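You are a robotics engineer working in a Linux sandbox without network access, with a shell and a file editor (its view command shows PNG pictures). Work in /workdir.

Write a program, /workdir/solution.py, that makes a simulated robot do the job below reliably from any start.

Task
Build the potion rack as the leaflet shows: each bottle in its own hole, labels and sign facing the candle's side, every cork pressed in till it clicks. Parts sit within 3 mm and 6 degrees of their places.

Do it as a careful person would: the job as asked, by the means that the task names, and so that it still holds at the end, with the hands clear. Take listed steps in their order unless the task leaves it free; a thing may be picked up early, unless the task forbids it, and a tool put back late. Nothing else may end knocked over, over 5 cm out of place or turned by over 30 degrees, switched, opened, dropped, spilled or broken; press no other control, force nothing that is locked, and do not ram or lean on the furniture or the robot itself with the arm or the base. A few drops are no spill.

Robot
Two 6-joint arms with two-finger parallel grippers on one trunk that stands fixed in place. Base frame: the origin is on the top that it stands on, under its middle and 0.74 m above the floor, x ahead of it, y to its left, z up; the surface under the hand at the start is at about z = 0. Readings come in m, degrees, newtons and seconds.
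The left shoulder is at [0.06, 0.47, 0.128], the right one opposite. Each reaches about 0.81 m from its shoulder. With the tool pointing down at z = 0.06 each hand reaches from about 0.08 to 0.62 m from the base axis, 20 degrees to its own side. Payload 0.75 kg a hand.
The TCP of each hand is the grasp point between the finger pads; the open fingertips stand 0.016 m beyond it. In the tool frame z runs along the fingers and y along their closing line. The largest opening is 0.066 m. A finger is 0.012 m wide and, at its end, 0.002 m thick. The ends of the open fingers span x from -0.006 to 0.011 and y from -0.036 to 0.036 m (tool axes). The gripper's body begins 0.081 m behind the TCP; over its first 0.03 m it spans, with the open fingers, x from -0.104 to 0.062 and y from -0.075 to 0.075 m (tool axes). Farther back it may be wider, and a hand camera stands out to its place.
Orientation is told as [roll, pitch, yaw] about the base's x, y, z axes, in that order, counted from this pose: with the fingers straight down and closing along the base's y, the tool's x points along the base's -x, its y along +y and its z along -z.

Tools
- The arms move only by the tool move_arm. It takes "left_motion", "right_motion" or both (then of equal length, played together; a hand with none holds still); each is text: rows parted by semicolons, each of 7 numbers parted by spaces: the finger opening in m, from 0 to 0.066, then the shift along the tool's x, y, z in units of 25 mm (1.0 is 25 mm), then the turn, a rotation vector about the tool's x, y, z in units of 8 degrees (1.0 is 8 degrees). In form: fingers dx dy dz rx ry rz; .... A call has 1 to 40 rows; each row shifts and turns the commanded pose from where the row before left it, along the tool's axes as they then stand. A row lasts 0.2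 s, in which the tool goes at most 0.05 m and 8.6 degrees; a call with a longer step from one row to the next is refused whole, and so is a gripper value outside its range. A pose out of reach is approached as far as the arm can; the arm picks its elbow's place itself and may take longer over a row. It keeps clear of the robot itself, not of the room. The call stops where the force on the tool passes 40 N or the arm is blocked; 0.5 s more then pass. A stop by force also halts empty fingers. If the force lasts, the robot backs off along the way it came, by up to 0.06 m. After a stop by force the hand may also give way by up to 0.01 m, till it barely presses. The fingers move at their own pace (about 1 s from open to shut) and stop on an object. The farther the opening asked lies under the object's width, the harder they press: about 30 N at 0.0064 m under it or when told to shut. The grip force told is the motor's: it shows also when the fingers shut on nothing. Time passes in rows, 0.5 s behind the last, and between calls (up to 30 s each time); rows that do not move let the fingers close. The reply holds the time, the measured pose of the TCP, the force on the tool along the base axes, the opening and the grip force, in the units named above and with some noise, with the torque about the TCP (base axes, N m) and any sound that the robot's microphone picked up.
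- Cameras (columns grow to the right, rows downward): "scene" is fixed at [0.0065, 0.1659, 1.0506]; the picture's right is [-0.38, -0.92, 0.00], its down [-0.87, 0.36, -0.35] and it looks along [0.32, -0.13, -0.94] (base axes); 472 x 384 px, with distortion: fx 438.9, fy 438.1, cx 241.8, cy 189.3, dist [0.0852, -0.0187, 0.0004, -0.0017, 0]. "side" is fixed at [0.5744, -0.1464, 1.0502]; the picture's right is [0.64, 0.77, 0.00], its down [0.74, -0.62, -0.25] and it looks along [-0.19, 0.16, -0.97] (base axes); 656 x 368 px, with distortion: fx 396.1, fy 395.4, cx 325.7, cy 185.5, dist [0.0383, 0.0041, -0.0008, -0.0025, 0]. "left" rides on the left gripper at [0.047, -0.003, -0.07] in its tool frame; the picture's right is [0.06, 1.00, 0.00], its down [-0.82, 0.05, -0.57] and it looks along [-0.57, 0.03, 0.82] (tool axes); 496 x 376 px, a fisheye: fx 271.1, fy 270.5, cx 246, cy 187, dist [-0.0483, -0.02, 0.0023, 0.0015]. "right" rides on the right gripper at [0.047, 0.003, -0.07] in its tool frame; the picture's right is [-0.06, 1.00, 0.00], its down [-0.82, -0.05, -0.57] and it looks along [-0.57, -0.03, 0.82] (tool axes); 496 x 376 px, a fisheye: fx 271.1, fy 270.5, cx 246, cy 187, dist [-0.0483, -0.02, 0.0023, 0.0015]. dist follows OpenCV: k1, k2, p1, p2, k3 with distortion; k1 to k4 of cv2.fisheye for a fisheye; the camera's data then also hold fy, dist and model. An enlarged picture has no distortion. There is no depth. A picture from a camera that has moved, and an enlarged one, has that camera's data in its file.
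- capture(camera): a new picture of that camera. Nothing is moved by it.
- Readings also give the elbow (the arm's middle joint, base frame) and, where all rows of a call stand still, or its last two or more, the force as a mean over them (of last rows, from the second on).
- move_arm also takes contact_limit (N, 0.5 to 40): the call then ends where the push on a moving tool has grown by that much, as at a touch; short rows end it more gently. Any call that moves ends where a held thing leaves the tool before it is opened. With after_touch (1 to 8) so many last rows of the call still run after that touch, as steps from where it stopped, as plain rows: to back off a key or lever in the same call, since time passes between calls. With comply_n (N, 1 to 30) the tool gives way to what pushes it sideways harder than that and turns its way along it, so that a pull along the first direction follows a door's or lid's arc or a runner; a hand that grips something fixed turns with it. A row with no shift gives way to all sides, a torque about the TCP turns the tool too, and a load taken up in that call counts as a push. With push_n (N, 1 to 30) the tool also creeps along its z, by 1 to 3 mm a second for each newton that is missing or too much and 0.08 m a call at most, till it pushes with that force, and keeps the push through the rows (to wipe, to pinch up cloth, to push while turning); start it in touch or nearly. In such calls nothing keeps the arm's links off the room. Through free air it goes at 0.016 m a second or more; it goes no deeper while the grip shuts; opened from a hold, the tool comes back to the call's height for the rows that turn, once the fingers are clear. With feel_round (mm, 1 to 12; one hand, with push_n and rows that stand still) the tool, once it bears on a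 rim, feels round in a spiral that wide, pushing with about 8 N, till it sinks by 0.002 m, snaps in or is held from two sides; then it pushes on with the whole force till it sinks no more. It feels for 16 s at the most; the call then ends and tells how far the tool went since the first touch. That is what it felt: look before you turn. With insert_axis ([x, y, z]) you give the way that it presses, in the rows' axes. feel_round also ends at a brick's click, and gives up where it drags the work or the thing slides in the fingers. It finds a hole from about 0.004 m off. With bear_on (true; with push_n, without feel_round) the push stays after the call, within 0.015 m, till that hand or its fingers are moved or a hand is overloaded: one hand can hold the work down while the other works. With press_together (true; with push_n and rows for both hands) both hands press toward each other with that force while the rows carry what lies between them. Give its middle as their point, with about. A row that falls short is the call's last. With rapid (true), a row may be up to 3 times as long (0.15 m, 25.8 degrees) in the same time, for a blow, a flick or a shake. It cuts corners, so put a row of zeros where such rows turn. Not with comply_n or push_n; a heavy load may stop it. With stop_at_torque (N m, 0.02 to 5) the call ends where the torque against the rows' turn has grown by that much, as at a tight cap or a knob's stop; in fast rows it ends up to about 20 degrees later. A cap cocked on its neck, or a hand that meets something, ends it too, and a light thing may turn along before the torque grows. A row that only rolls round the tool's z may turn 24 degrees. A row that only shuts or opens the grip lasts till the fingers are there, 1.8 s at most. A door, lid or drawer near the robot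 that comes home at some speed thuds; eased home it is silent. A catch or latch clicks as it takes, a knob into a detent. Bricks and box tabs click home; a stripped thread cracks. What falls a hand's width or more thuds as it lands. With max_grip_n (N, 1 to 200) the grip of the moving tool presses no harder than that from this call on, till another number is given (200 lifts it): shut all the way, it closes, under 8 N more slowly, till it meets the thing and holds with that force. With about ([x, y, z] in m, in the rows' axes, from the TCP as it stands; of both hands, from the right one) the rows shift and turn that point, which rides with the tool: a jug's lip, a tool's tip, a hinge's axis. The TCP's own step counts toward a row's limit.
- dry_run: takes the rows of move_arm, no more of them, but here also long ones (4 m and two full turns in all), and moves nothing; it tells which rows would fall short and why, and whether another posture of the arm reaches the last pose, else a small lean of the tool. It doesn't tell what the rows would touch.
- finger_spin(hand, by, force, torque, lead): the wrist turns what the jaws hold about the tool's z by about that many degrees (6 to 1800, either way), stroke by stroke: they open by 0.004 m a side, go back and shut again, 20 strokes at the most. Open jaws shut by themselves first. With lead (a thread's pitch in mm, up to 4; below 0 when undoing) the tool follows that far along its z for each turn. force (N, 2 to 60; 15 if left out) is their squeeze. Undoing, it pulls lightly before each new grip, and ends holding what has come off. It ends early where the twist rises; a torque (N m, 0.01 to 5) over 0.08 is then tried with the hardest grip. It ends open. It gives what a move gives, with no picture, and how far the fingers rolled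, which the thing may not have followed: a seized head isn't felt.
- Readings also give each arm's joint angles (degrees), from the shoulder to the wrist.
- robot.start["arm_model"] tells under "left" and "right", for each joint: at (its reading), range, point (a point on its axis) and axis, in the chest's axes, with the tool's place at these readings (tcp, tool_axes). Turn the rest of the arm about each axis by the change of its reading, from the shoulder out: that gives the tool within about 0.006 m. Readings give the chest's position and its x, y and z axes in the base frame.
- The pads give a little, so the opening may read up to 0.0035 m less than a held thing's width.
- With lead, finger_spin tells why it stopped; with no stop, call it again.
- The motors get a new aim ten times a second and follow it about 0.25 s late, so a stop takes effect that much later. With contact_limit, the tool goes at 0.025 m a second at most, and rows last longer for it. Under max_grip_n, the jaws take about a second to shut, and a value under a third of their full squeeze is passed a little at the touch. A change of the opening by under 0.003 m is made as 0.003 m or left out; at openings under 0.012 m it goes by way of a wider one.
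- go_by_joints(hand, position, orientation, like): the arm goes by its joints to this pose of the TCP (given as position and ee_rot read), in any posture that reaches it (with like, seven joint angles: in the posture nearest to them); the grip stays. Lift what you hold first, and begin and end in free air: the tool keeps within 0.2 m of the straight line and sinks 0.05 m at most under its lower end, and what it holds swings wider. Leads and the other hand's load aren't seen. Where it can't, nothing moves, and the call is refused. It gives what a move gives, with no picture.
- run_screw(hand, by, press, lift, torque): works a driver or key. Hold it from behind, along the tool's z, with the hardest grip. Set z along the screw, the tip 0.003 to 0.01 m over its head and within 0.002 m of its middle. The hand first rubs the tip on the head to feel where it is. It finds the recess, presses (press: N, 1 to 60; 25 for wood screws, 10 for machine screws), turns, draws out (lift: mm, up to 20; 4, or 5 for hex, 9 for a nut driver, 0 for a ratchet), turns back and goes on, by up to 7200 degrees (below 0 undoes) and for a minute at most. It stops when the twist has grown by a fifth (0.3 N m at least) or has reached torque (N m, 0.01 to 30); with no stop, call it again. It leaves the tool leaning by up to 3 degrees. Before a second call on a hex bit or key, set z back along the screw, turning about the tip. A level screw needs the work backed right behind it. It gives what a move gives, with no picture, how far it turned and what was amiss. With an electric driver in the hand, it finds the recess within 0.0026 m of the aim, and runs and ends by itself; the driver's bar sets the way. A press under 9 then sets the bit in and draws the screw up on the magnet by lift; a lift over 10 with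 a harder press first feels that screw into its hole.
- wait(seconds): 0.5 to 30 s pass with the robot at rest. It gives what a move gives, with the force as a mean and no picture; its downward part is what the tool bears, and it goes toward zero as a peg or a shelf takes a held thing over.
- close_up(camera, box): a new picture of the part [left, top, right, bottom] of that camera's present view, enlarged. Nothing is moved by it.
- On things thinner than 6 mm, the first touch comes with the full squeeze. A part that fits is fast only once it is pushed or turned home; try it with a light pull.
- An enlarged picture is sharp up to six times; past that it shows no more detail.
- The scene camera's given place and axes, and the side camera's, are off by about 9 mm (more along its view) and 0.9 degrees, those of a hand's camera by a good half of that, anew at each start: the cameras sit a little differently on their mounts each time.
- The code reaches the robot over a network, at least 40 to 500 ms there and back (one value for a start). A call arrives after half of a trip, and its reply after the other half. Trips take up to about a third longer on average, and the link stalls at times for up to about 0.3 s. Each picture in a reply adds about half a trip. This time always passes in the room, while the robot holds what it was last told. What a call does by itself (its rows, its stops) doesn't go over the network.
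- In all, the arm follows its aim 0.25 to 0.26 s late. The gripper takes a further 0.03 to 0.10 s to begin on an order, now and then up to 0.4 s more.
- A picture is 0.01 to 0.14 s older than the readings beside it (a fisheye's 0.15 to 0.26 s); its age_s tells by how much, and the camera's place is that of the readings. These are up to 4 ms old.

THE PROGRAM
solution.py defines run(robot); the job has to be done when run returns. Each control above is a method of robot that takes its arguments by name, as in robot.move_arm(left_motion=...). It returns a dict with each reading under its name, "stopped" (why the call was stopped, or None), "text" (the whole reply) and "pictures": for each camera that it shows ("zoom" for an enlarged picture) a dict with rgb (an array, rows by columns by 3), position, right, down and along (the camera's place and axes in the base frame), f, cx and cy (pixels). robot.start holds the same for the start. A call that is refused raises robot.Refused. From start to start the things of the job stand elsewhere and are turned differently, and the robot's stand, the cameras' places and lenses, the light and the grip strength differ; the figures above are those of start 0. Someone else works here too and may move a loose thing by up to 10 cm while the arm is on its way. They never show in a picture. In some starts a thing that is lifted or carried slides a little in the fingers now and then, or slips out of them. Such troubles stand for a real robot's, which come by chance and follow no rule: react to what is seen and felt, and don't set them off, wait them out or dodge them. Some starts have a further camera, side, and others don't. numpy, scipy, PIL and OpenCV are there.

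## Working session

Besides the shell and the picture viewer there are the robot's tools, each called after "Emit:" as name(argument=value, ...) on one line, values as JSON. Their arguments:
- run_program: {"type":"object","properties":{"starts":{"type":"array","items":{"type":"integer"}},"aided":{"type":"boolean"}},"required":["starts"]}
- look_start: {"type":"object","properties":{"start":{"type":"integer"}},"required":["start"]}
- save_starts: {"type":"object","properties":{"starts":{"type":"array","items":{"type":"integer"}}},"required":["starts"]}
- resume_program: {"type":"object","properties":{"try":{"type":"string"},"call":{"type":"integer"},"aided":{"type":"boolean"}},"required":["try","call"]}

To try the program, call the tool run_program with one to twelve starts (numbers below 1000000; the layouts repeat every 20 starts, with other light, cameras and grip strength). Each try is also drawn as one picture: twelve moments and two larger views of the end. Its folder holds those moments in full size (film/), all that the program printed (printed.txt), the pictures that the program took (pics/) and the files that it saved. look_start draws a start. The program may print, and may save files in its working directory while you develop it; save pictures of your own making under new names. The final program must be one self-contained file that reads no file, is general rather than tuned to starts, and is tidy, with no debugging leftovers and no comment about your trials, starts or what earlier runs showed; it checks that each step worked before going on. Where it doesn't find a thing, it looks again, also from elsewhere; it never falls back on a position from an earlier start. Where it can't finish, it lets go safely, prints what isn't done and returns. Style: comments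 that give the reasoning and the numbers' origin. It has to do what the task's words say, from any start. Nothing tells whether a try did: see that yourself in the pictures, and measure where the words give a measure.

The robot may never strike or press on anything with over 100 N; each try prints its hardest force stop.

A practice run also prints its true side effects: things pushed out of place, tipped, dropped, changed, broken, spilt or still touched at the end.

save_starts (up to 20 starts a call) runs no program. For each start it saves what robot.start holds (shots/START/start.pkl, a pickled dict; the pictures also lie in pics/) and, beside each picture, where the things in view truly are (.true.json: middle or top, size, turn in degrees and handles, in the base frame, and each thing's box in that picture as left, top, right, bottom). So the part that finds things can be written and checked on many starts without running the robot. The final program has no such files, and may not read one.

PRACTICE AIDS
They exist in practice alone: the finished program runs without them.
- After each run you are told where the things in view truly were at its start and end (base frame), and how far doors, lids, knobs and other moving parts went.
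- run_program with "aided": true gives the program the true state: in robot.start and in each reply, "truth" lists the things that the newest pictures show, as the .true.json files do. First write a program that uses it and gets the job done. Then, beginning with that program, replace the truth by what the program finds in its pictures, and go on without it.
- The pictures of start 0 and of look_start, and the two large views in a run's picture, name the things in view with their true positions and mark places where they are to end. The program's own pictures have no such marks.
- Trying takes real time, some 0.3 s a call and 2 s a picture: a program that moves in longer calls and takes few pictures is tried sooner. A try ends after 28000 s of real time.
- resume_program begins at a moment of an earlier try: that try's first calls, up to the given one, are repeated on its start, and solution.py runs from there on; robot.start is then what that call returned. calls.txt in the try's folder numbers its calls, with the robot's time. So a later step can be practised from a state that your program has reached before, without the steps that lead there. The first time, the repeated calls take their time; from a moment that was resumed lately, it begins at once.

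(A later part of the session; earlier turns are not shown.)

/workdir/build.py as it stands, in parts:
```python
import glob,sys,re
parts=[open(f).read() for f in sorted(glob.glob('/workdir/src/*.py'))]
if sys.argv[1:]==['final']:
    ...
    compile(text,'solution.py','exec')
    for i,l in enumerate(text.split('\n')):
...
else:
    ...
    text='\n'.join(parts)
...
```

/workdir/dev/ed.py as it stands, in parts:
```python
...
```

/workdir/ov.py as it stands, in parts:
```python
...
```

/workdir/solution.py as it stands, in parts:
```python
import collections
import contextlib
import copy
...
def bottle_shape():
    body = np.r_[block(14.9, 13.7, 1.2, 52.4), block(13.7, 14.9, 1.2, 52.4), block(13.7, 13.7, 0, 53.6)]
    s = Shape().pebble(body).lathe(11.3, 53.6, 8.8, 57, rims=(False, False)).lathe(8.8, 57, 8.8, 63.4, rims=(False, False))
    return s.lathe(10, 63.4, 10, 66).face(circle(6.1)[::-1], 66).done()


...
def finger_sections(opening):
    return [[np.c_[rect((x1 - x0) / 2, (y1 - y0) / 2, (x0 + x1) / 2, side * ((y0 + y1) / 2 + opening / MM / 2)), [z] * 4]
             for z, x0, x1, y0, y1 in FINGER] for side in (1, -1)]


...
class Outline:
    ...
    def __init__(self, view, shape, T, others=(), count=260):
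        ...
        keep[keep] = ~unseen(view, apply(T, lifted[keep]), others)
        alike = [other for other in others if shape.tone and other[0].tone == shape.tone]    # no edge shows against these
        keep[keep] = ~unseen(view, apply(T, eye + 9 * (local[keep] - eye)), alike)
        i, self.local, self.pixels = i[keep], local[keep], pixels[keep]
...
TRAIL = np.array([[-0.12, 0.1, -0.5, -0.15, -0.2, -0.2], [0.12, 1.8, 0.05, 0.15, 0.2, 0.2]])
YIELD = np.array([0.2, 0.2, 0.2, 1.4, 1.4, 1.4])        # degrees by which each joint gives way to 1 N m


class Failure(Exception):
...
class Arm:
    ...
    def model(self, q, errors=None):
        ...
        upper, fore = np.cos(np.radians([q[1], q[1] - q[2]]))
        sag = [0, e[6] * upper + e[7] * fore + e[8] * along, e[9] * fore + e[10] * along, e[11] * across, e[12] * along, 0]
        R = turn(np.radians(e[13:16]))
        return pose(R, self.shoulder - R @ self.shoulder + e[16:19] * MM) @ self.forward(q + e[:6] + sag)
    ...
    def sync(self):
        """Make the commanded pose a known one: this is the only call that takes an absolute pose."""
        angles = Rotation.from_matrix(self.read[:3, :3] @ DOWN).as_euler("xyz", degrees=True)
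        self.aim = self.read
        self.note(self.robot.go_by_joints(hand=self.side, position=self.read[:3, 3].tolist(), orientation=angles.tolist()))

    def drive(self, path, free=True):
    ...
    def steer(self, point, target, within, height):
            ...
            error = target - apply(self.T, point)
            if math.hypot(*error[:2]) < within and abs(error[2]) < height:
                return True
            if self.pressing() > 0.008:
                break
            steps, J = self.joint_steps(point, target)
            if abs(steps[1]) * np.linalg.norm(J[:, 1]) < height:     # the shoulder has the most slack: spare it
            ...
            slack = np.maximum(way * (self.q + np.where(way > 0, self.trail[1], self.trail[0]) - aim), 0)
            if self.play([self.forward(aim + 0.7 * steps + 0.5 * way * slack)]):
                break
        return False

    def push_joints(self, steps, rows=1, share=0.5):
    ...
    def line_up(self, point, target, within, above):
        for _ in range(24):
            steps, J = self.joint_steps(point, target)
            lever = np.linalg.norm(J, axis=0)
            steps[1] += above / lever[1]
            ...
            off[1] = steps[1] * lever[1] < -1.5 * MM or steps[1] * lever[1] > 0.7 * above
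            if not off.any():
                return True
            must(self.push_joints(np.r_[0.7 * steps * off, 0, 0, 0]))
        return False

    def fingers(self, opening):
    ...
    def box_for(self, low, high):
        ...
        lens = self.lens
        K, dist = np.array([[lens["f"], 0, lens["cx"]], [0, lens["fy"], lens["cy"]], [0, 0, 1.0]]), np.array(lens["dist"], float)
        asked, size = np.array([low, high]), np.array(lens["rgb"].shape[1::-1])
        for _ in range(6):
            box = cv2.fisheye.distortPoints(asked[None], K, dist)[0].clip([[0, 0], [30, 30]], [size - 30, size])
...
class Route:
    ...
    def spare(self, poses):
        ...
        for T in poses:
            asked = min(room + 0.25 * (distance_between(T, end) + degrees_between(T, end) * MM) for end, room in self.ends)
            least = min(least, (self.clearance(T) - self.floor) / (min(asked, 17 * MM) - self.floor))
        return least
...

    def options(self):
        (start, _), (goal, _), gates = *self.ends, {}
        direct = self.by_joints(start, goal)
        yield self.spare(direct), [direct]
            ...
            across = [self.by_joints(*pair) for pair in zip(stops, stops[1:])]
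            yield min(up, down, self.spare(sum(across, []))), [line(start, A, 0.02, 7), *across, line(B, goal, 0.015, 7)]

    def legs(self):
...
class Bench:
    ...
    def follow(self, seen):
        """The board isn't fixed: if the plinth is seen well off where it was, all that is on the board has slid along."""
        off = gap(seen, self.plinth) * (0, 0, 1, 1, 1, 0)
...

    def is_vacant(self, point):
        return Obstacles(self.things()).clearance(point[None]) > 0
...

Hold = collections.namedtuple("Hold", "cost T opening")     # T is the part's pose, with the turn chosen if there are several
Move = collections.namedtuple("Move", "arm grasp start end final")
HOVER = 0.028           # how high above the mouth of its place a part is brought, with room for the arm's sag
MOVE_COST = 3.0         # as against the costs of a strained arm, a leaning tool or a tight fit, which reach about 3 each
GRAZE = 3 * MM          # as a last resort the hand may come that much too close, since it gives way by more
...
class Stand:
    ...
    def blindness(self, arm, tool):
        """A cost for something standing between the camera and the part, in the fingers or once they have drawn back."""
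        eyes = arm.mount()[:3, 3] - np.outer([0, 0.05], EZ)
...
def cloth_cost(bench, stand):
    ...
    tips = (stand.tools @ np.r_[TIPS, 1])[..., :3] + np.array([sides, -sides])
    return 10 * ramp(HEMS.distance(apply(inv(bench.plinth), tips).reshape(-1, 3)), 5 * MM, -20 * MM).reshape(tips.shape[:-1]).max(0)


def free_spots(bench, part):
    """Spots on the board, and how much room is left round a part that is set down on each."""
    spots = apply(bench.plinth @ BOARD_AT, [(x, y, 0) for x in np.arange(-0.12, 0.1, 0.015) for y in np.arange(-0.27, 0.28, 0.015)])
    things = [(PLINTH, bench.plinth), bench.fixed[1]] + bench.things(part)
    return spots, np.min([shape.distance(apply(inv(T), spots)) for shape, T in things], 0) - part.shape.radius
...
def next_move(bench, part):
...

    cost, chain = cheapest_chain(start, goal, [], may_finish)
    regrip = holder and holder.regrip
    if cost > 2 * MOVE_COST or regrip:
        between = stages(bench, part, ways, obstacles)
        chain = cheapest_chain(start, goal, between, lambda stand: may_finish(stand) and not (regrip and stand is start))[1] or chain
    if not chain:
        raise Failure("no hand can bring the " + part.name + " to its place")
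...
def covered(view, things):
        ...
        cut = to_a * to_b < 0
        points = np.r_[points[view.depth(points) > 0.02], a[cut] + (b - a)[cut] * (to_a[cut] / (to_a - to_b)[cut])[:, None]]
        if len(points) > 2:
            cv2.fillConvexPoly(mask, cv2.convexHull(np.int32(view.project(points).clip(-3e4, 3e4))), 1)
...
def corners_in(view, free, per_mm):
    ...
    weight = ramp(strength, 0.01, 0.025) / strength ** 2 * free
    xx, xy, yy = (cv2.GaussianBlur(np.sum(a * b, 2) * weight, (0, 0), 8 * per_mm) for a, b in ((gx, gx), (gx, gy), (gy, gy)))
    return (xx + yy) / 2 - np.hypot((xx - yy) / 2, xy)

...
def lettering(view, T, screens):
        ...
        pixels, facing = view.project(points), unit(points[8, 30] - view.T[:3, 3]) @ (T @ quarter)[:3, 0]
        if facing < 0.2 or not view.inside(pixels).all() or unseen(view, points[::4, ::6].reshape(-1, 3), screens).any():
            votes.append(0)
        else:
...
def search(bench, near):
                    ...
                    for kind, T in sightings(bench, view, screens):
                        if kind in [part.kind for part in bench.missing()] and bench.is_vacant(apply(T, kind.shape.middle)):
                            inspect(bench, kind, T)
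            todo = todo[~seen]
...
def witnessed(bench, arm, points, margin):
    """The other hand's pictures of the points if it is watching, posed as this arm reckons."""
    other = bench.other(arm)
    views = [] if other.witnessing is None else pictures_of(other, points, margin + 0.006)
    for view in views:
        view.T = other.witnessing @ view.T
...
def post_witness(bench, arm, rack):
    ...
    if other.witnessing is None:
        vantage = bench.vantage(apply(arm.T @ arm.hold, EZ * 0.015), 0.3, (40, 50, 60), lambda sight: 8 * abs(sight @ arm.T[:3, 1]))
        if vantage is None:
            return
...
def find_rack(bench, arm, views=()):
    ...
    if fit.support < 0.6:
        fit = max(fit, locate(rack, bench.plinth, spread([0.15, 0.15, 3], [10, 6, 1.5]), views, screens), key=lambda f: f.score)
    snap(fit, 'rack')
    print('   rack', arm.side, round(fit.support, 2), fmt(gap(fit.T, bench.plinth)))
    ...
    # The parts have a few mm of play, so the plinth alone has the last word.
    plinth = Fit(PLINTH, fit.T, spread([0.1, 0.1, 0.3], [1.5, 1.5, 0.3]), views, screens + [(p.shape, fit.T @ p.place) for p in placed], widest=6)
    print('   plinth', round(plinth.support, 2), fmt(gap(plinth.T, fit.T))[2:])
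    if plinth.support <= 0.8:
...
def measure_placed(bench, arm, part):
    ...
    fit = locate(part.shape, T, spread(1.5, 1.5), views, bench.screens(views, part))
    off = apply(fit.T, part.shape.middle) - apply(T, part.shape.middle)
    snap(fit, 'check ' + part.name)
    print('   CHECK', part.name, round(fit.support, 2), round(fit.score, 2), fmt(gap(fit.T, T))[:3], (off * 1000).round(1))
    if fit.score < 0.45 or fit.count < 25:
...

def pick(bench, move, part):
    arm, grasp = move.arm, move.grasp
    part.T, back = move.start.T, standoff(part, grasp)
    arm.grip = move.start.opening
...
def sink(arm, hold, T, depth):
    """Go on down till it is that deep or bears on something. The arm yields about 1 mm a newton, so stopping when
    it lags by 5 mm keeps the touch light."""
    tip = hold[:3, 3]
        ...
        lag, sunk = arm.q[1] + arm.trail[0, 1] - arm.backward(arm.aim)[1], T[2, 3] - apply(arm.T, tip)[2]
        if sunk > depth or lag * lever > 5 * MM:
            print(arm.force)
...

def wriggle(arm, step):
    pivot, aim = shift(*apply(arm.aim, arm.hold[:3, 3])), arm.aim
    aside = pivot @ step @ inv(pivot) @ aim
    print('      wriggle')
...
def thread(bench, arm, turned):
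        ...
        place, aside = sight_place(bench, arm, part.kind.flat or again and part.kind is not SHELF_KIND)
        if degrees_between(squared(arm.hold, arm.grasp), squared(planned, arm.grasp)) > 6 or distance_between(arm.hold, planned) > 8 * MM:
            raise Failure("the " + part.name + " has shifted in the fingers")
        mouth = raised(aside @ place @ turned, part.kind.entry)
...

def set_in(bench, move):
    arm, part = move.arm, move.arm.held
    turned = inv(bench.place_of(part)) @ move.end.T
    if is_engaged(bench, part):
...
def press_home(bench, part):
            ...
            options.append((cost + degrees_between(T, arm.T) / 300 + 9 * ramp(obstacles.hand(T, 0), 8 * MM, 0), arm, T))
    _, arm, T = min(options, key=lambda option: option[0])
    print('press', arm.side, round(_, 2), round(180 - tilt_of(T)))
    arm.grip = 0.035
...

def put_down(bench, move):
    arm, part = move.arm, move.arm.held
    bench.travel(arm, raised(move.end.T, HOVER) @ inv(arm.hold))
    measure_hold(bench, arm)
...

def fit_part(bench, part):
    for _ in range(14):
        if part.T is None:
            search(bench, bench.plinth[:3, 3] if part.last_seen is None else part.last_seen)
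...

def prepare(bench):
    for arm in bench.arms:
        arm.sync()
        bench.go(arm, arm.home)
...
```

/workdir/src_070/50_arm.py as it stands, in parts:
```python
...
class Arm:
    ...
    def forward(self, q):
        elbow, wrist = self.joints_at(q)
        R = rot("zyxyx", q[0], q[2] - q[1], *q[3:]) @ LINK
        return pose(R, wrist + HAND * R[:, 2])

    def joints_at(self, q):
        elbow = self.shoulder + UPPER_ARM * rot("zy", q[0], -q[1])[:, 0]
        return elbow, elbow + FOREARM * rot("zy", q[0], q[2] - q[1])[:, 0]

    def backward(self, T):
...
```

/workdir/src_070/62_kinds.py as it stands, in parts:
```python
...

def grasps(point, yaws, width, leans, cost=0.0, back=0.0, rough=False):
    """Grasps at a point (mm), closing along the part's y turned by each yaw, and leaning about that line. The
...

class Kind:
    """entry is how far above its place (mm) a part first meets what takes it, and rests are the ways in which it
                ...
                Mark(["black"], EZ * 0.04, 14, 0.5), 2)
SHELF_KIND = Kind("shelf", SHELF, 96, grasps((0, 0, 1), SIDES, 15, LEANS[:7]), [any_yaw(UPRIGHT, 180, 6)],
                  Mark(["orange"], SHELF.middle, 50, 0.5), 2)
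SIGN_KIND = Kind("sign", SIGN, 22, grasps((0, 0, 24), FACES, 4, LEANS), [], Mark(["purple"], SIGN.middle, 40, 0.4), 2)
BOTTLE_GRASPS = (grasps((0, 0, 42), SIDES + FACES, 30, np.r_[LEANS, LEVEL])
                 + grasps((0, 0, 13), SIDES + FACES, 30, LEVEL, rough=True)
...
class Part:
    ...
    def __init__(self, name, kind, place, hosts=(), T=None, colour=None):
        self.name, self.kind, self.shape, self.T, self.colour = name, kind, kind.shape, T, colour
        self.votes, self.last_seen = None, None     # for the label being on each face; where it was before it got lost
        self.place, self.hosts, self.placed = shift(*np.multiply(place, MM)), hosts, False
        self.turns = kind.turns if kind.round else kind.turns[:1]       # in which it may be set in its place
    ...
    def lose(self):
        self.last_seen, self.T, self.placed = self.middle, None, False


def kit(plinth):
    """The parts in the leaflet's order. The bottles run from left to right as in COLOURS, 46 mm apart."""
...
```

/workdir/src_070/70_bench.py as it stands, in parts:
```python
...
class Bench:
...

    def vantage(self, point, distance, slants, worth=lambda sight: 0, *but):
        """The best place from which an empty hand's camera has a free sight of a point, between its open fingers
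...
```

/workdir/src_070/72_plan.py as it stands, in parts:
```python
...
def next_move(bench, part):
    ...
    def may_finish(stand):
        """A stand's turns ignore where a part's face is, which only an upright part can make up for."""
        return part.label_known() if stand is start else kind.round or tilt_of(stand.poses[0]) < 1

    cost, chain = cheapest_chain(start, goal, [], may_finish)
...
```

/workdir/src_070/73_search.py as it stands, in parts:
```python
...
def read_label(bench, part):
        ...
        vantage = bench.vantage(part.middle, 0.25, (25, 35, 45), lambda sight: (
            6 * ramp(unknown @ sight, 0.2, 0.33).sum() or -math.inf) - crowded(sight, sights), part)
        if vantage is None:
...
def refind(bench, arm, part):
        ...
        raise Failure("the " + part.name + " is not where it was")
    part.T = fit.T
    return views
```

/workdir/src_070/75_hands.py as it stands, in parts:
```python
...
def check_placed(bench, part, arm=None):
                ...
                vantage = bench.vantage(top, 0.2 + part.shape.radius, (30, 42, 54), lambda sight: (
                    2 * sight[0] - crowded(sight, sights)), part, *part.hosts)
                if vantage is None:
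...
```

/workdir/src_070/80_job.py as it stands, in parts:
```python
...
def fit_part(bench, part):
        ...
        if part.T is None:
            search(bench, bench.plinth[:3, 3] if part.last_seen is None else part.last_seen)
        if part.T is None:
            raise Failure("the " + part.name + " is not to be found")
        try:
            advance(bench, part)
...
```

```bash
cd /workdir/dev && cat > t1.py <<'E'
from ed import *
M,S,P,V,A,C,R,K,B,ST,PL,SE,H,J=['src/'+x+'.py' for x in '10_math 20_shapes 30_parts 40_vision 50_arm 55_calibrate 60_room 62_kinds 70_bench 71_start 72_plan 73_search 75_hands 80_job'.split()]
sub(M,'import collections\n','''"""Builds the potion rack in the leaflet's order: ends, shelf, bottles, corks, sign, candle.

The parts have about a millimetre of play, while the arms' readings are off by several. So all is measured with the
hand cameras, by fitting the parts' known shapes to the edges in enlarged pictures:
 1. Each arm looks at the kit from a dozen postures and learns the errors of its own readings.
 2. The loose parts are sought all over the table, and the bottles' labels are read.
 3. For each part a hand and a grasp are chosen that suit both where it is and where it goes; if there is none, it is
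    set down on the board and taken anew.
 4. The part is measured before it is taken, in the fingers, and against the rack. It is lowered with a light touch,
    and measured once more after the fingers have let go. A cork counts as home when its click is heard.
A step that fails is tried anew from what the cameras show then.
"""
import collections
''')
sub(P,'''    s = Shape().pebble(body).lathe(11.3, 53.6, 8.8, 57, rims=(False, False)).lathe(8.8, 57, 8.8, 63.4, rims=(False, False))
    return s.lathe(10, 63.4, 10, 66).face(circle(6.1)[::-1], 66).done()''','''    s = Shape().pebble(body)
    s.lathe(11.3, 53.6, 8.8, 57, rims=(False, False)).lathe(8.8, 57, 8.8, 63.4, rims=(False, False))    # the neck
    return s.lathe(10, 63.4, 10, 66).face(circle(6.1)[::-1], 66).done()''')
sub(P,'''    return [[np.c_[rect((x1 - x0) / 2, (y1 - y0) / 2, (x0 + x1) / 2, side * ((y0 + y1) / 2 + opening / MM / 2)), [z] * 4]
''','''    return [[np.c_[rect((x1 - x0) / 2, (y1 - y0) / 2, (x0 + x1) / 2, side * (y0 + y1 + opening / MM) / 2), [z] * 4]
''')
sub(V,'''        alike = [other for other in others if shape.tone and other[0].tone == shape.tone]    # no edge shows against these
''','''        # No edge shows against a background of the same colour.
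        alike = [other for other in others if shape.tone and other[0].tone == shape.tone]
''')
sub(A,'''        sag = [0, e[6] * upper + e[7] * fore + e[8] * along, e[9] * fore + e[10] * along, e[11] * across, e[12] * along, 0]
''','''        sag = [0, e[6:9] @ (upper, fore, along), e[9:11] @ (fore, along), e[11] * across, e[12] * along, 0]
''')
sub(A,'''        angles = Rotation.from_matrix(self.read[:3, :3] @ DOWN).as_euler("xyz", degrees=True)
        self.aim = self.read
        self.note(self.robot.go_by_joints(hand=self.side, position=self.read[:3, 3].tolist(), orientation=angles.tolist()))
''','''        angles = Rotation.from_matrix(self.read[:3, :3] @ DOWN).as_euler("xyz", degrees=True).tolist()
        self.aim = self.read
        self.note(self.robot.go_by_joints(hand=self.side, position=self.read[:3, 3].tolist(), orientation=angles))
''')
sub(A,'''        K, dist = np.array([[lens["f"], 0, lens["cx"]], [0, lens["fy"], lens["cy"]], [0, 0, 1.0]]), np.array(lens["dist"], float)
        asked, size = np.array([low, high]), np.array(lens["rgb"].shape[1::-1])
''','''        K = np.array([[lens["f"], 0, lens["cx"]], [0, lens["fy"], lens["cy"]], [0, 0, 1.0]])
        asked, size, dist = np.array([low, high]), np.array(lens["rgb"].shape[1::-1]), np.array(lens["dist"], float)
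''')
sub(A,'''YIELD = np.array([0.2, 0.2, 0.2, 1.4, 1.4, 1.4])        # degrees by which each joint gives way to 1 N m
''','''YIELD = np.array([0.2, 0.2, 0.2, 1.4, 1.4, 1.4])        # degrees by which each joint gives way to 1 N m
BEARING = 15            # an upward force (N) that the joints' friction, which reads as up to 6 N, doesn't explain
''')
sub(A,'''        for _ in range(24):
            steps, J = self.joint_steps(point, target)
''','''        """Bring a point of the tool frame onto the arc along which the shoulder alone will lower it to a target, and
        about so far above that."""
        for _ in range(24):
            steps, J = self.joint_steps(point, target)
''')
sub(A,'''            if not off.any():
                return True
            must(self.push_joints(np.r_[0.7 * steps * off, 0, 0, 0]))
        return False
''','''            if not off.any() or self.force[2] > BEARING:
                return
            must(self.push_joints(np.r_[0.7 * steps * off, 0, 0, 0]))
''')
sub(A,'''            if math.hypot(*error[:2]) < within and abs(error[2]) < height:
                return True
            if self.pressing() > 0.008:
                break
''','''            if math.hypot(*error[:2]) < within and abs(error[2]) < height or self.pressing() > 0.008:
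                return
''')
sub(A,'''            if self.play([self.forward(aim + 0.7 * steps + 0.5 * way * slack)]):
                break
        return False
''','''            if self.play([self.forward(aim + 0.7 * steps + 0.5 * way * slack)]):
                return
''')
sub(R,'''            asked = min(room + 0.25 * (distance_between(T, end) + degrees_between(T, end) * MM) for end, room in self.ends)
''','''            asked = min(room + (distance_between(T, end) + degrees_between(T, end) * MM) / 4 for end, room in self.ends)
''')
sub(R,'''            yield min(up, down, self.spare(sum(across, []))), [line(start, A, 0.02, 7), *across, line(B, goal, 0.015, 7)]
''','''            legs = [line(start, A, 0.02, 7), *across, line(B, goal, 0.015, 7)]
            yield min(up, down, self.spare(sum(across, []))), legs
''')
sub(R,'''    def options(self):
''','''    def options(self):
        """Ways from the most direct to the most roundabout, as (spare, legs)."""
''')
sub(B,'''"""The board isn't fixed: if the plinth is seen well off where it was, all that is on the board has slid along."""''','''"""The board isn't fixed: if the plinth is seen well off where it was, all on the board has slid along."""''')
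sub(PL,'''Hold = collections.namedtuple("Hold", "cost T opening")     # T is the part's pose, with the turn chosen if there are several
''','''Hold = collections.namedtuple("Hold", "cost T opening")     # T is the part's pose, turned as suits the hand best
''')
sub(PL,'''# as against the costs of a strained arm, a leaning tool or a tight fit, which reach about 3 each''','''# as against a strained arm, a leaning tool or a tight fit, which cost up to about 3 each''')
sub(PL,'''"""A cost for something standing between the camera and the part, in the fingers or once they have drawn back."""''','''"""A cost for something standing between the camera and the part, at the grasp or drawn back from it."""''')
sub(PL,'''    return 10 * ramp(HEMS.distance(apply(inv(bench.plinth), tips).reshape(-1, 3)), 5 * MM, -20 * MM).reshape(tips.shape[:-1]).max(0)
''','''    beside = HEMS.distance(apply(inv(bench.plinth), tips).reshape(-1, 3)).reshape(tips.shape[:-1])
    return 10 * ramp(beside.min(0), 5 * MM, -20 * MM)
''')
sub(PL,'''    spots = apply(bench.plinth @ BOARD_AT, [(x, y, 0) for x in np.arange(-0.12, 0.1, 0.015) for y in np.arange(-0.27, 0.28, 0.015)])
''','''    grid = itertools.product(np.arange(-0.12, 0.1, 0.015), np.arange(-0.27, 0.28, 0.015), [0])
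    spots = apply(bench.plinth @ BOARD_AT, list(grid))
''')
sub(PL,'''    cost, chain = cheapest_chain(start, goal, [], may_finish)
    regrip = holder and holder.regrip
    if cost > 2 * MOVE_COST or regrip:
        between = stages(bench, part, ways, obstacles)
        chain = cheapest_chain(start, goal, between, lambda stand: may_finish(stand) and not (regrip and stand is start))[1] or chain
''','''    cost, chain = cheapest_chain(start, goal, [], may_finish)
    barred = start if holder and holder.regrip else None
    if cost > 2 * MOVE_COST or barred:
        between = stages(bench, part, ways, obstacles)
        chain = cheapest_chain(start, goal, between, lambda at: at is not barred and may_finish(at))[1] or chain
''')
sub(SE,'''        points = np.r_[points[view.depth(points) > 0.02], a[cut] + (b - a)[cut] * (to_a[cut] / (to_a - to_b)[cut])[:, None]]
''','''        crossings = a[cut] + (b - a)[cut] * (to_a[cut] / (to_a - to_b)[cut])[:, None]
        points = np.r_[points[view.depth(points) > 0.02], crossings]
''')
sub(SE,'''    xx, xy, yy = (cv2.GaussianBlur(np.sum(a * b, 2) * weight, (0, 0), 8 * per_mm) for a, b in ((gx, gx), (gx, gy), (gy, gy)))
''','''    xx, xy, yy = (cv2.GaussianBlur(product.sum(2) * weight, (0, 0), 8 * per_mm)
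                  for product in (gx * gx, gx * gy, gy * gy))
''')
sub(SE,'''        if facing < 0.2 or not view.inside(pixels).all() or unseen(view, points[::4, ::6].reshape(-1, 3), screens).any():
''','''        hidden = unseen(view, points[::4, ::6].reshape(-1, 3), screens).any()
        if facing < 0.2 or hidden or not view.inside(pixels).all():
''')
sub(SE,'''                        if kind in [part.kind for part in bench.missing()] and bench.is_vacant(apply(T, kind.shape.middle)):
''','''                        if bench.lacks(kind) and bench.is_vacant(apply(T, kind.shape.middle)):
''')
sub(B,'''    def is_vacant(self, point):''','''    def lacks(self, kind):
        return any(part.kind is kind for part in self.missing())

    def is_vacant(self, point):''')
sub(H,'''        vantage = bench.vantage(apply(arm.T @ arm.hold, EZ * 0.015), 0.3, (40, 50, 60), lambda sight: 8 * abs(sight @ arm.T[:3, 1]))
''','''        foot = apply(arm.T @ arm.hold, EZ * 0.015)
        vantage = bench.vantage(foot, 0.3, (40, 50, 60), lambda sight: 8 * abs(sight @ facing))
''')
sub(H,'''    other = bench.other(arm)
    if other.witnessing is None:
        foot''','''    other, facing = bench.other(arm), arm.T[:3, 1]
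    if other.witnessing is None:
        foot''')
sub(H,'''        fit = max(fit, locate(rack, bench.plinth, spread([0.15, 0.15, 3], [10, 6, 1.5]), views, screens), key=lambda f: f.score)
''','''        wider = locate(rack, bench.plinth, spread([0.15, 0.15, 3], [10, 6, 1.5]), views, screens)
        fit = max(fit, wider, key=lambda f: f.score)
''')
sub(H,'''    plinth = Fit(PLINTH, fit.T, spread([0.1, 0.1, 0.3], [1.5, 1.5, 0.3]), views, screens + [(p.shape, fit.T @ p.place) for p in placed], widest=6)
''','''    screens += [(p.shape, fit.T @ p.place) for p in placed]
    plinth = Fit(PLINTH, fit.T, spread([0.1, 0.1, 0.3], [1.5, 1.5, 0.3]), views, screens, widest=6)
''')
sub(H,'''        if degrees_between(squared(arm.hold, arm.grasp), squared(planned, arm.grasp)) > 6 or distance_between(arm.hold, planned) > 8 * MM:
''','''        swivel = degrees_between(squared(arm.hold, arm.grasp), squared(planned, arm.grasp))
        if swivel > 6 or distance_between(arm.hold, planned) > 8 * MM:
''')
sub(H,'''    off = apply(fit.T, part.shape.middle) - apply(T, part.shape.middle)
    snap''','''    snap''')
sub(H,"fmt(gap(fit.T, T))[:3], (off * 1000).round(1))","fmt(gap(fit.T, T))[:3], ((apply(fit.T, part.shape.middle) - apply(T, part.shape.middle)) * 1000).round(1))")
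sub(H,'''The arm yields about 1 mm a newton, so stopping when
    it lags by 5 mm keeps the touch light."""''','''The arm yields about 1 mm a newton, so stopping when
    it lags by 5 mm keeps the touch light; folded up it is stiffer, and then the force tells first."""''')
sub(H,"if sunk > depth or lag * lever > 5 * MM:","if sunk > depth or lag * lever > 5 * MM or arm.force[2] > BEARING:")
sub(H,'''def pick(bench, move, part):
''','''def pick(bench, move, part):
    """Take a part, after a last look at it, and lift it unless it is to be pushed on from where it is."""
''')
sub(H,'''def set_in(bench, move):
''','''def set_in(bench, move):
    """Set the held part in its place, let go, and check that it has stayed there."""
''')
sub(H,'''def put_down(bench, move):
''','''def put_down(bench, move):
    """Set the held part down on the board, to be taken anew."""
''')
sub(H,'''def wriggle(arm, step):
''','''def wriggle(arm, step):
    """Rock the held part both ways about its foot."""
''')
sub(H,"    _, arm, T = min(options, key=lambda option: option[0])\n    print('press', arm.side, round(_, 2), round(180 - tilt_of(T)))","    _, arm, T = min(options, key=lambda option: option[0])\n    print('press', arm.side, round(_, 2), round(180 - tilt_of(T)))")
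sub(J,'''def fit_part(bench, part):
''','''def fit_part(bench, part):
    """Move a part till it is in its place. That takes up to three moves; the other turns are for mishaps."""
''')
sub(J,'''def prepare(bench):
''','''def prepare(bench):
    """Learn the arms' errors and find all the parts."""
''')
E
python3 t1.py && cd .. && python3 build.py final && cat > dev/unused.py <<'E'
import ast,re,sys,collections
src=open('/workdir/solution.py').read(); t=ast.parse(src)
loads=collections.Counter(); defs=[]
for n in ast.walk(t):
    if isinstance(n,ast.Name) and isinstance(n.ctx,ast.Load): loads[n.id]+=1
    if isinstance(n,ast.Attribute) and isinstance(n.ctx,ast.Load): loads[n.attr]+=1
    if isinstance(n,(ast.FunctionDef,ast.ClassDef)): defs.append(n.name)
    if isinstance(n,ast.Attribute) and isinstance(n.ctx,ast.Store): defs.append(n.attr)
    if isinstance(n,ast.Import): defs+=[a.asname or a.name for a in n.names]
for n in t.body:
    if isinstance(n,ast.Assign): defs+=[x.id for x in ast.walk(n) if isinstance(x,ast.Name) and isinstance(x.ctx,ast.Store)]
print('unused',sorted({d for d in defs if not loads[d]}))
for f in ast.walk(t):
    if isinstance(f,ast.FunctionDef):
        st={x.id for x in ast.walk(f) if isinstance(x,ast.Name) and isinstance(x.ctx,ast.Store)}|{a.arg for a in f.args.args}
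        ld={x.id for x in ast.walk(f) if isinstance(x,ast.Name) and isinstance(x.ctx,ast.Load)}
        if st-ld-{'_','self'}: print(f.name,st-ld-{'_','self'})
import builtins
names={x.id for x in ast.walk(t) if isinstance(x,ast.Name) and isinstance(x.ctx,ast.Store)}|set(defs)|{a.arg for x in ast.walk(t) if isinstance(x,ast.arguments) for a in x.args+[y for y in(x.vararg,x.kwarg) if y]}|set(dir(builtins))
print('undefined',{x.id for x in ast.walk(t) if isinstance(x,ast.Name)}-names)
E
python3 dev/unused.py; python3 build.py hooks.py
```

```text
unused ['FLAT', '__init__', '__len__']
forward {'elbow'}
undefined {'Rotation', 'ConvexHull', 'failure'}
```

```bash
cd /workdir/dev && cat > t2.py <<'E'
from ed import *
M,S,P,V,A,C,R,K,B,ST,PL,SE,H,J=['src/'+x+'.py' for x in '10_math 20_shapes 30_parts 40_vision 50_arm 55_calibrate 60_room 62_kinds 70_bench 71_start 72_plan 73_search 75_hands 80_job'.split()]
sub(A,'''        elbow, wrist = self.joints_at(q)
        R = rot("zyxyx", q[0], q[2] - q[1], *q[3:]) @ LINK
        return pose(R, wrist + HAND * R[:, 2])

    def joints_at(self, q):
        elbow = self.shoulder + UPPER_ARM * rot("zy", q[0], -q[1])[:, 0]
        return elbow, elbow + FOREARM * rot("zy", q[0], q[2] - q[1])[:, 0]
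''','''        """The pose that the robot reads at these joint readings."""
        elbow = self.shoulder + UPPER_ARM * rot("zy", q[0], -q[1])[:, 0]
        wrist = elbow + FOREARM * rot("zy", q[0], q[2] - q[1])[:, 0]
        R = rot("zyxyx", q[0], q[2] - q[1], *q[3:]) @ LINK
        return pose(R, wrist + HAND * R[:, 2])
''')
cut(K,'def grasps(','class Kind','''def grasps(point, yaws, width, leans, cost=0.0, back=0.0, rough=False, axes=np.eye(3)):
    """Grasps at a point (mm), closing along the y of the axes turned by each yaw, and leaning about that line. The
    fingers stay back by so many mm from their usual depth."""
    turns = [axes @ rot("zy", yaw, lean) @ DOWN for yaw in yaws for lean in leans]
    return [Grasp(pose(R, np.multiply(point, MM) - R @ (PINCH + back * MM * EZ)), width * MM, cost + rough, rough)
            for R in turns]


''')
cut(K,'FLAT = ','SHELF_KIND','''# An end or the sign that has fallen flat can only be taken by its edges, with the very tips of the fingers.
END_GRASPS = (grasps((0, 0, 65), SIDES, 6, LEANS) + grasps((0, 0, 90), SIDES, 6, LEANS, 1.0)
              + grasps((0, 0, 50), FACES, 28, LEANS[7:], 6.0, back=5))
END_KIND = Kind("end", END, 9, END_GRASPS, [any_yaw(rot("x", 90), step=10)], Mark(["black"], EZ * 0.04, 14, 0.5), 2)
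''')
sub(K,'''SIGN_KIND = Kind("sign", SIGN, 22, grasps((0, 0, 24), FACES, 4, LEANS), [], Mark(["purple"], SIGN.middle, 40, 0.4), 2)
''','''SIGN_KIND = Kind("sign", SIGN, 22, grasps((0, 0, 24), FACES, 4, LEANS), [any_yaw(LYING, step=6)],
                 Mark(["purple"], SIGN.middle, 40, 0.4), 2)
''')
sub(K,'''        self.votes, self.last_seen = None, None     # for the label being on each face; where it was before it got lost
''','''        self.votes = None                           # for a bottle's label being on each of its faces
        self.rested, self.last_seen = T, None       # its pose when last at rest; where it was before it got lost
''')
sub(K,'''        self.last_seen, self.T, self.placed = self.middle, None, False
''','''        self.last_seen, self.T, self.placed = self.middle, None, False
        if self.kind is END_KIND:       # from now on its two faces can't be told apart
            self.turns = self.kind.turns
''')
sub(PL,'''        return part.label_known() if stand is start else kind.round or tilt_of(stand.poses[0]) < 1
''','''        return part.label_known() if stand is start else kind.round or tilt_of(stand.poses[0]) < 1
''')
sub(PL,"    if cost > 2 * MOVE_COST or barred:","    if (cost > 2 * MOVE_COST or barred) and not kind.flat:")
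sub(SE,'''    part.T = fit.T
    return views
''','''    part.T = part.rested = fit.T
    return views


def seek(bench, part):
    """Find a missing part. If it lies nowhere on the table, it may have dropped back or on into its place."""
    search(bench, bench.plinth[:3, 3] if part.last_seen is None else part.last_seen)
    for T, slant in itertools.product((part.rested, bench.place_of(part)), (30, 45)):
        if part.T is None and T is not None:
            vantage = bench.vantage(apply(T, part.shape.middle), 0.2 + 2 * part.shape.radius, [slant], but=part.hosts)
            with contextlib.suppress(Failure):
                if vantage:
                    arm, part.T = bench.stand_at(vantage)[0], T
                    refind(bench, arm, part)
    if part.T is None:
        raise Failure("the " + part.name + " is not to be found")
''')
sub(B,"worth=lambda sight: 0, *but):","worth=lambda sight: 0, but=()):")
sub(SE,"- crowded(sight, sights), part)","- crowded(sight, sights), [part])")
sub(H,"- crowded(sight, sights)), part, *part.hosts)","- crowded(sight, sights)), [part, *part.hosts])")
sub(J,'''            search(bench, bench.plinth[:3, 3] if part.last_seen is None else part.last_seen)
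        if part.T is None:
            raise Failure("the " + part.name + " is not to be found")
''','''            seek(bench, part)
''')
E
python3 t2.py && cd .. && grep -n "vantage(" src/*.py | cut -c1-150; grep -n "joints_at" -r src dev/hooks.py; python3 build.py hooks.py && cd /tmp && python3 -c "
import sys; sys.path.insert(0,'/workdir'); import solution as s
print(len(s.END_KIND.grasps)); 
for g in s.END_KIND.grasps:
    if g.width>0.02:
        tips=s.apply(g.T,s.np.concatenate([x[-1] for x in s.finger_sections(0.04)])*s.MM); print((s.np.degrees(s.np.arccos(-g.T[2,2]))).round(), (g.T[:3,2]).round(2), (tips[:,1].min()*1000).round(1),(tips[:,1].max()*1000).round(1))
"
```

```text
src/70_bench.py:64:    def vantage(self, point, distance, slants, worth=lambda sight: 0, but=()):
src/73_search.py:129:        vantage = bench.vantage(middle, 0.2 + 2 * kind.shape.radius, (20, 32), lambda sight: -crowded(sight, sights))
src/73_search.py:168:            vantage = bench.vantage(point, 0.36, slants)
src/73_search.py:201:        vantage = bench.vantage(part.middle, 0.25, (25, 35, 45), lambda sight: (
src/73_search.py:251:            vantage = bench.vantage(apply(T, part.shape.middle), 0.2 + 2 * part.shape.radius, [slant], but=part.hosts)
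src/75_hands.py:26:        vantage = bench.vantage(foot, 0.3, (40, 50, 60), lambda sight: 8 * abs(sight @ facing))
src/75_hands.py:132:                vantage = bench.vantage(top, 0.2 + part.shape.radius, (30, 42, 54), lambda sight: (
76
38.0 [-0.   -0.62 -0.79] -4.2 3.7
38.0 [ 0.    0.62 -0.79] -4.2 3.7
45.0 [-0.   -0.71 -0.71] -3.7 3.3
45.0 [ 0.    0.71 -0.71] -3.7 3.3
52.0 [-0.   -0.79 -0.62] -3.3 2.9
52.0 [ 0.    0.79 -0.62] -3.3 2.9
60.0 [-0.   -0.87 -0.5 ] -2.7 2.4
60.0 [ 0.    0.87 -0.5 ] -2.7 2.4
38.0 [ 0.    0.62 -0.79] -3.7 4.2
38.0 [-0.   -0.62 -0.79] -3.7 4.2
45.0 [ 0.    0.71 -0.71] -3.3 3.7
45.0 [-0.   -0.71 -0.71] -3.3 3.7
52.0 [ 0.    0.79 -0.62] -2.9 3.3
52.0 [-0.   -0.79 -0.62] -2.9 3.3
60.0 [ 0.    0.87 -0.5 ] -2.4 2.7
60.0 [-0.   -0.87 -0.5 ] -2.4 2.7
```

```bash
cd /workdir && cat > dev/e19.py <<'E'
CK={32:('070','found','right end',0.15),31:('070','found','right end',0.5),33:('070','right_end','left end',0.3),36:('070','right_end','left end',0.1)}
def run(robot):
    s=int(os.getcwd().split('start')[-1]); b=restore(robot,'/workdir/runs/%s_start%d/ck_%s.pkl'%(CK[s][0],s,CK[s][1]))
    for p in b.parts:
        if not hasattr(p,'rested') or p.rested is None: p.rested=p.T
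    _set=globals()['set_in']
    def drop(bench,move):
        globals()['set_in']=_set
        arm,part=move.arm,move.arm.held
        other=bench.other(arm)
        if distance_between(other.T,other.home)>0.05: bench.go(other,other.home)
        legs=Route(arm,raised(move.end.T, part.kind.entry + HOVER) @ inv(arm.hold),bench.obstacles(arm)).legs()
        P=sum(legs,[]); arm.follow([P[:max(1,int(len(P)*CK[s][3]))]]); arm.fingers(0.05); arm.fingers(0)
        print('DROPPED at',((arm.T@arm.hold)[:3,3]*1000).round())
        raise Failure('dropped')
    globals()['set_in']=drop
    try:
        for p in b.parts:
            if not p.placed:
                fit_part(b,p)
                if p.name==CK[s][2]: break
    except Failure as e: say('Stopped',e)
    park(b)
E
python3 build.py hooks.py e19.py; grep -H "CHECKPOINT found\|CHECKPOINT right_end" runs/070_start3[1236]/log.txt
```

```text
runs/070_start31/log.txt:CHECKPOINT found call 166
runs/070_start31/log.txt:CHECKPOINT right_end call 229
runs/070_start32/log.txt:CHECKPOINT found call 146
runs/070_start32/log.txt:CHECKPOINT right_end call 190
runs/070_start33/log.txt:CHECKPOINT found call 180
runs/070_start33/log.txt:CHECKPOINT right_end call 242
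runs/070_start36/log.txt:CHECKPOINT found call 168
runs/070_start36/log.txt:CHECKPOINT right_end call 218
```

Emit:
resume_program(try="070_start32", call=146, aided=true)

```text
start 32: the program ran to its end; ended at 613 s after 210 calls; force stops 0; side effects: none; picture: runs/071_start32/film.png
truly, at the start (base frame, m): rack end middle [0.41, 0.225, 0.069], turned -90.0 degrees; rack end middle [0.41, -0.355, 0.069], turned -90.0 degrees; holed shelf middle [0.187, -0.065, 0.018], turned -90.0 degrees; potion bottle middle [0.223, 0.308, 0.015], turned -36.0 degrees; potion bottle middle [0.208, -0.28, 0.041], turned -76.0 degrees; potion bottle middle [0.299, 0.322, 0.016], turned -102.0 degrees; potion bottle middle [0.166, -0.379, 0.041], turned 172.0 degrees; potions sign middle [0.42, -0.065, 0.027], turned -90.0 degrees; resin candle middle [0.357, -0.247, 0.038], turned -117.0 degrees; cork stopper middle [0.404, 0.2, 0.018], turned -92.0 degrees; cork stopper middle [0.345, -0.307, 0.018], turned -164.0 degrees; cork stopper middle [0.304, 0.094, 0.018], turned -103.0 degrees; cork stopper middle [0.171, -0.228, 0.018], turned 27.0 degrees; cotton napkin middle [0.304, -0.538, 0.023], its own corners [[0.31, -0.548, 0.001], [0.264, -0.635, 0.001], [0.329, -0.564, 0.001], [0.351, -0.416, 0.001]], 21% lying open; potion rack plinth middle [0.285, -0.065, 0.015], turned -90.0 degrees; potion project board middle [0.305, -0.065, 0.008], turned -90.0 degrees
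truly, at the end (base frame, m): rack end middle [0.41, 0.225, 0.069], turned -90.0 degrees; rack end middle [0.296, -0.162, 0.074], turned -90.0 degrees; holed shelf middle [0.187, -0.065, 0.018], turned -90.0 degrees; potion bottle middle [0.223, 0.308, 0.015], turned -36.0 degrees; potion bottle middle [0.208, -0.28, 0.041], turned -76.0 degrees; potion bottle middle [0.299, 0.322, 0.016], turned -102.0 degrees; potion bottle middle [0.166, -0.379, 0.041], turned 172.0 degrees; potions sign middle [0.42, -0.065, 0.027], turned -90.0 degrees; resin candle middle [0.357, -0.247, 0.038], turned -117.0 degrees; cork stopper middle [0.404, 0.2, 0.018], turned -92.0 degrees; cork stopper middle [0.345, -0.307, 0.018], turned -164.0 degrees; cork stopper middle [0.304, 0.094, 0.018], turned -103.0 degrees; cork stopper middle [0.171, -0.228, 0.018], turned 27.0 degrees; purple t-shirt middle [0.283, 0.43, 0.031], its own corners (two of the hem, then the upper outer ends) [[0.204, 0.425, 0.001], [0.276, 0.433, 0.001], [0.333, 0.332, 0.001], [0.228, 0.506, 0.001]], the middle of its top edge [0.367, 0.407, 0.005], 20% lying open; cotton napkin middle [0.304, -0.538, 0.023], its own corners [[0.31, -0.548, 0.001], [0.264, -0.635, 0.001], [0.329, -0.564, 0.001], [0.351, -0.416, 0.001]], 21% lying open; potion rack plinth middle [0.285, -0.065, 0.015], turned -90.0 degrees
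VERDICT BAD 356 28
```

Emit:
resume_program(try="070_start33", call=242, aided=true)

```text
start 33: the program ran to its end; ended at 674 s after 161 calls; force stops 0; side effects: none; picture: runs/072_start33/film.png
truly, at the start (base frame, m): rack end middle [0.46, 0.275, 0.069], turned -90.0 degrees; rack end middle [0.46, -0.305, 0.069], turned -90.0 degrees; holed shelf middle [0.237, -0.015, 0.018], turned -90.0 degrees; potion bottle middle [0.3, 0.202, 0.041], turned -4.0 degrees; potion bottle middle [0.43, -0.162, 0.041], turned 129.0 degrees; potion bottle middle [0.416, 0.24, 0.041], turned -155.0 degrees; potion bottle middle [0.568, -0.319, 0.033], turned -71.0 degrees; potions sign middle [0.47, -0.015, 0.027], turned -90.0 degrees; resin candle middle [0.25, -0.304, 0.038], turned -148.0 degrees; cork stopper middle [0.151, 0.057, 0.01], turned 133.0 degrees; cork stopper middle [0.454, -0.334, 0.018], turned 39.0 degrees; cork stopper middle [0.242, 0.257, 0.018], turned -78.0 degrees; cork stopper middle [0.547, -0.259, 0.01], turned -18.0 degrees; potion rack plinth middle [0.335, -0.015, 0.015], turned -90.0 degrees; potion project board middle [0.355, -0.015, 0.008], turned -90.0 degrees; potion leaflet middle [0.616, -0.015, 0.133], turned -90.0 degrees
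truly, at the end (base frame, m): rack end middle [0.421, 0.3, 0.015], turned 93.0 degrees; rack end middle [0.348, -0.112, 0.074], turned -90.0 degrees; holed shelf middle [0.237, -0.015, 0.018], turned -90.0 degrees; potion bottle middle [0.3, 0.202, 0.041], turned -4.0 degrees; potion bottle middle [0.43, -0.162, 0.041], turned 129.0 degrees; potion bottle middle [0.414, 0.24, 0.041], turned -152.0 degrees; potion bottle middle [0.568, -0.319, 0.033], turned -71.0 degrees; potions sign middle [0.47, -0.015, 0.027], turned -90.0 degrees; resin candle middle [0.25, -0.304, 0.038], turned -148.0 degrees; cork stopper middle [0.151, 0.057, 0.01], turned 133.0 degrees; cork stopper middle [0.454, -0.334, 0.018], turned 39.0 degrees; cork stopper middle [0.242, 0.257, 0.018], turned -78.0 degrees; cork stopper middle [0.547, -0.259, 0.01], turned -18.0 degrees; purple t-shirt middle [0.333, 0.479, 0.032], its own corners (two of the hem, then the upper outer ends) [[0.254, 0.475, 0.001], [0.326, 0.483, 0.001], [0.382, 0.381, 0.001], [0.278, 0.556, 0.001]], the middle of its top edge [0.417, 0.457, 0.005], 20% lying open; cotton napkin middle [0.354, -0.488, 0.023], its own corners [[0.36, -0.498, 0.001], [0.314, -0.584, 0.001], [0.379, -0.514, 0.001], [0.401, -0.366, 0.001]], 21% lying open; potion rack plinth middle [0.335, -0.015, 0.015], turned -90.0 degrees
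Stopped the left end could not be set in its place
VERDICT BAD 403 29
```

```bash
cd /workdir && cut -c1-230 runs/071_start32/log.txt | grep -v "^      sink\|tone" | head -50; echo; cut -c1-230 runs/072_start33/log.txt | grep -v "^      sink\|tone"| head -30; python3 ov.py 072_start33 3 0.6 "inspect" 0:3
```

```text
plan right end 3.0 [('right', [-0.0, 0.0], 0.0, 0.0, [299.0, -163.0, 12.0], 0)]
   [147] TRUTH potion leaflet [566.0, -65.0, 133.0] -90.0 0
   pre right end 0.9 0.74 137 [-0.09 -0.38  0.21 -0.03 -0.01  0.65]
   at grasp [ 0.1  -0.02 -0.09 -0.64  0.06  0.05][ 0.1  -0.02 -0.09 -0.64  0.06  0.05]
   hold right end 0.73 0.68 [-0.09  0.73  0.03  0.02  0.17  1.34] 0.0048
plan right end 3.01 [('right', [0.0, -1.0], 0.0, 0.0, [299.0, -163.0, 12.0], 0)]
   [157] TRUTH rack end [413.0, -290.0, 15.0] 90.0 94
DROPPED at [ 410. -357.   87.]
  FAIL 158 dropped
tile right [ 406. -367.   26.] 63 611
   inspect end black 0.73 0.86 [ 417.4 -291.    11. ] 92
plan right end 24.3 [('right', [90.0, 60.0], 6.5, 8.8, [299.0, -163.0, 12.0], 0)]
   flip 26 -111
   pre right end 0.92 0.67 167 [-1.83  2.18 -1.38 -3.96 -0.47  6.74]
  FAIL 169 the right end has moved
plan right end 18.76 [('right', [-90.0, 52.0], 4.0, 5.8, [299.0, -163.0, 12.0], 0)]
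   flip 22 -102
   pre right end 0.88 0.65 171 [-0.22  0.22 -0.04 -0.05 -0.16 -0.04]
   at grasp [-0.13  0.18  0.17 -1.5   0.9  -3.91][ 0.05 -0.14  0.14  0.28 -0.81 -0.81]
   [180] TRUTH rack end [412.0, -304.0, 17.0] 103.0 93
   hold right end 0.48 0.42 [-0.17 -2.64 -0.17 -2.52 -0.4  -1.52] 0.0255
   [184] TRUTH rack end [413.0, -302.0, 23.0] 113.0 92
  FAIL 191 the right end is not held as it should be
plan right end 23.07 [('right', [90.0, 52.0], 8.3, 5.8, [299.0, -163.0, 12.0], 0)]
   flip -29 -110
   pre right end 0.49 0.45 75 [-0.8   0.49  0.99  1.95 -4.25  5.56]
  FAIL 196 the right end is not where it was
tile right [ 407. -307.   26.] 74 611
   inspect end black 0.76 0.82 [ 416.4 -306.    12.3] 90
plan right end 19.31 [('right', [90.0, -60.0], 2.8, 7.5, [299.0, -163.0, 12.0], 0)]
   flip 117 -94
   pre right end 0.93 0.81 232 [-3.5   1.32 -2.29 -4.06  0.19  7.57]
  FAIL 207 the right end has moved
plan right end 20.09 [('right', [90.0, -60.0], 3.6, 7.5, [299.0, -163.0, 12.0], 0)]
   flip 121 -95
   pre right end 0.9 0.81 224 [-0.97  0.55 -0.12 -0.09  0.54  0.68]
   at grasp [ 0.16 -0.2   0.17 -0.37  1.39  0.03][ 0.06 -0.19 -0.03  0.22 -0.11 -0.07]
   [216] TRUTH rack end [413.0, -318.0, 18.0] 67.0 92
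   hold right end 0.38 0.32 [-0.35 -1.1   0.37 -3.53 -0.23  3.79] 0.026
   [220] TRUTH rack end [415.0, -317.0, 26.0] 81.0 92
   [221] TRUTH rack end [413.0, -318.0, 22.0] 68.0 92
  FAIL 231 the right end is not held as it should be
plan right end 22.42 [('right', [90.0, 52.0], 7.7, 5.8, [299.0, -163.0, 12.0], 0)]
   flip -10 -107
   pre right end 0.6 0.54 101 [-0.01  0.29 -0.51 -0.1  -8.07  5.26]
  FAIL 237 the right end has moved
plan right end 21.32 [('right', [90.0, 52.0], 6.6, 5.8, [299.0, -163.0, 12.0], 0)]
   flip -11 -109
   pre right end 0.58 0.53 103 [ 1.31 -0.15 -0.78 -1.42 -2.98 -1.2 ]
   at grasp [-0.15  0.04 -0.26 -0.21 -0.49 -2.49][-0.07 -0.12 -0.23 -0.21 -0.69 -1.19]

plan left end 3.15 [('left', [-0.0, 0.0], 0.0, 0.2, [353.0, 81.0, 12.0], 0)]
   [243] TRUTH rack end [348.0, -112.0, 74.0] -90.0 0
   pre left end 0.93 0.91 139 [ 0.03 -0.17  0.   -0.57 -0.43 -0.22]
   at grasp [-0.22 -0.01 -0.11 -1.27 -1.67  0.96][-0.12  0.09 -0.01  0.73 -0.16 -0.94]
   hold left end 1.0 0.91 [ 0.03  0.04  0.03 -0.12 -0.21 -0.19] 0.0048
plan left end 3.16 [('left', [0.0, 0.0], 0.0, 0.2, [353.0, 81.0, 12.0], 0)]
   [256] TRUTH rack end [401.0, 292.0, 16.0] 170.0 95
DROPPED at [479. 253.  83.]
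  FAIL 257 dropped
tile left [461. 284.  26.] 61 622
   inspect end black 0.84 0.96 [405.4 290.4  18.5] 91
plan left end 14.89 [('left', [90.0, 38.0], 2.7, 3.2, [353.0, 81.0, 12.0], 0)]
   flip 32 -100
   pre left end 0.88 0.69 185 [-1.03 -2.99 -0.3  -0.82  0.37 -0.05]
   at grasp [-0.1   0.13  0.18  0.66 -1.75  0.86][-0.45 -0.1   0.2   0.86  0.02  1.02]
   [274] TRUTH rack end [407.0, 291.0, 17.0] 167.0 94
   hold left end 0.39 0.33 [-0.17 -0.34 -0.09 -0.85 -0.05  1.08] 0.026
   [278] TRUTH rack end [408.0, 287.0, 25.0] 161.0 95
   [279] TRUTH rack end [407.0, 287.0, 21.0] 162.0 95
  FAIL 286 the left end is not held as it should be
plan left end 18.29 [('left', [90.0, -52.0], 3.5, 5.8, [353.0, 81.0, 12.0], 0)]
   flip 132 -94
   pre left end 0.98 0.88 242 [-0.19  0.08  0.29  7.2  -1.1   0.93]
  FAIL 292 the left end has moved
plan left end 19.09 [('left', [90.0, 45.0], 4.8, 5.3, [353.0, 81.0, 12.0], 0)]
   flip 34 -99
   pre left end 0.87 0.7 181 [ 0.09 -0.24  0.07 -0.19 -0.12  0.09]
   at grasp [ 0.09  0.11  0.09 -0.51 -0.55 -0.5 ][ 0.09  0.11  0.09 -0.51 -0.55 -0.5 ]
   [300] TRUTH rack end [415.0, 289.0, 18.0] 177.0 93
   hold left end 0.47 0.44 [ 0.07  0.65  0.1   0.63  0.25 -1.31] 0.0262
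3
```

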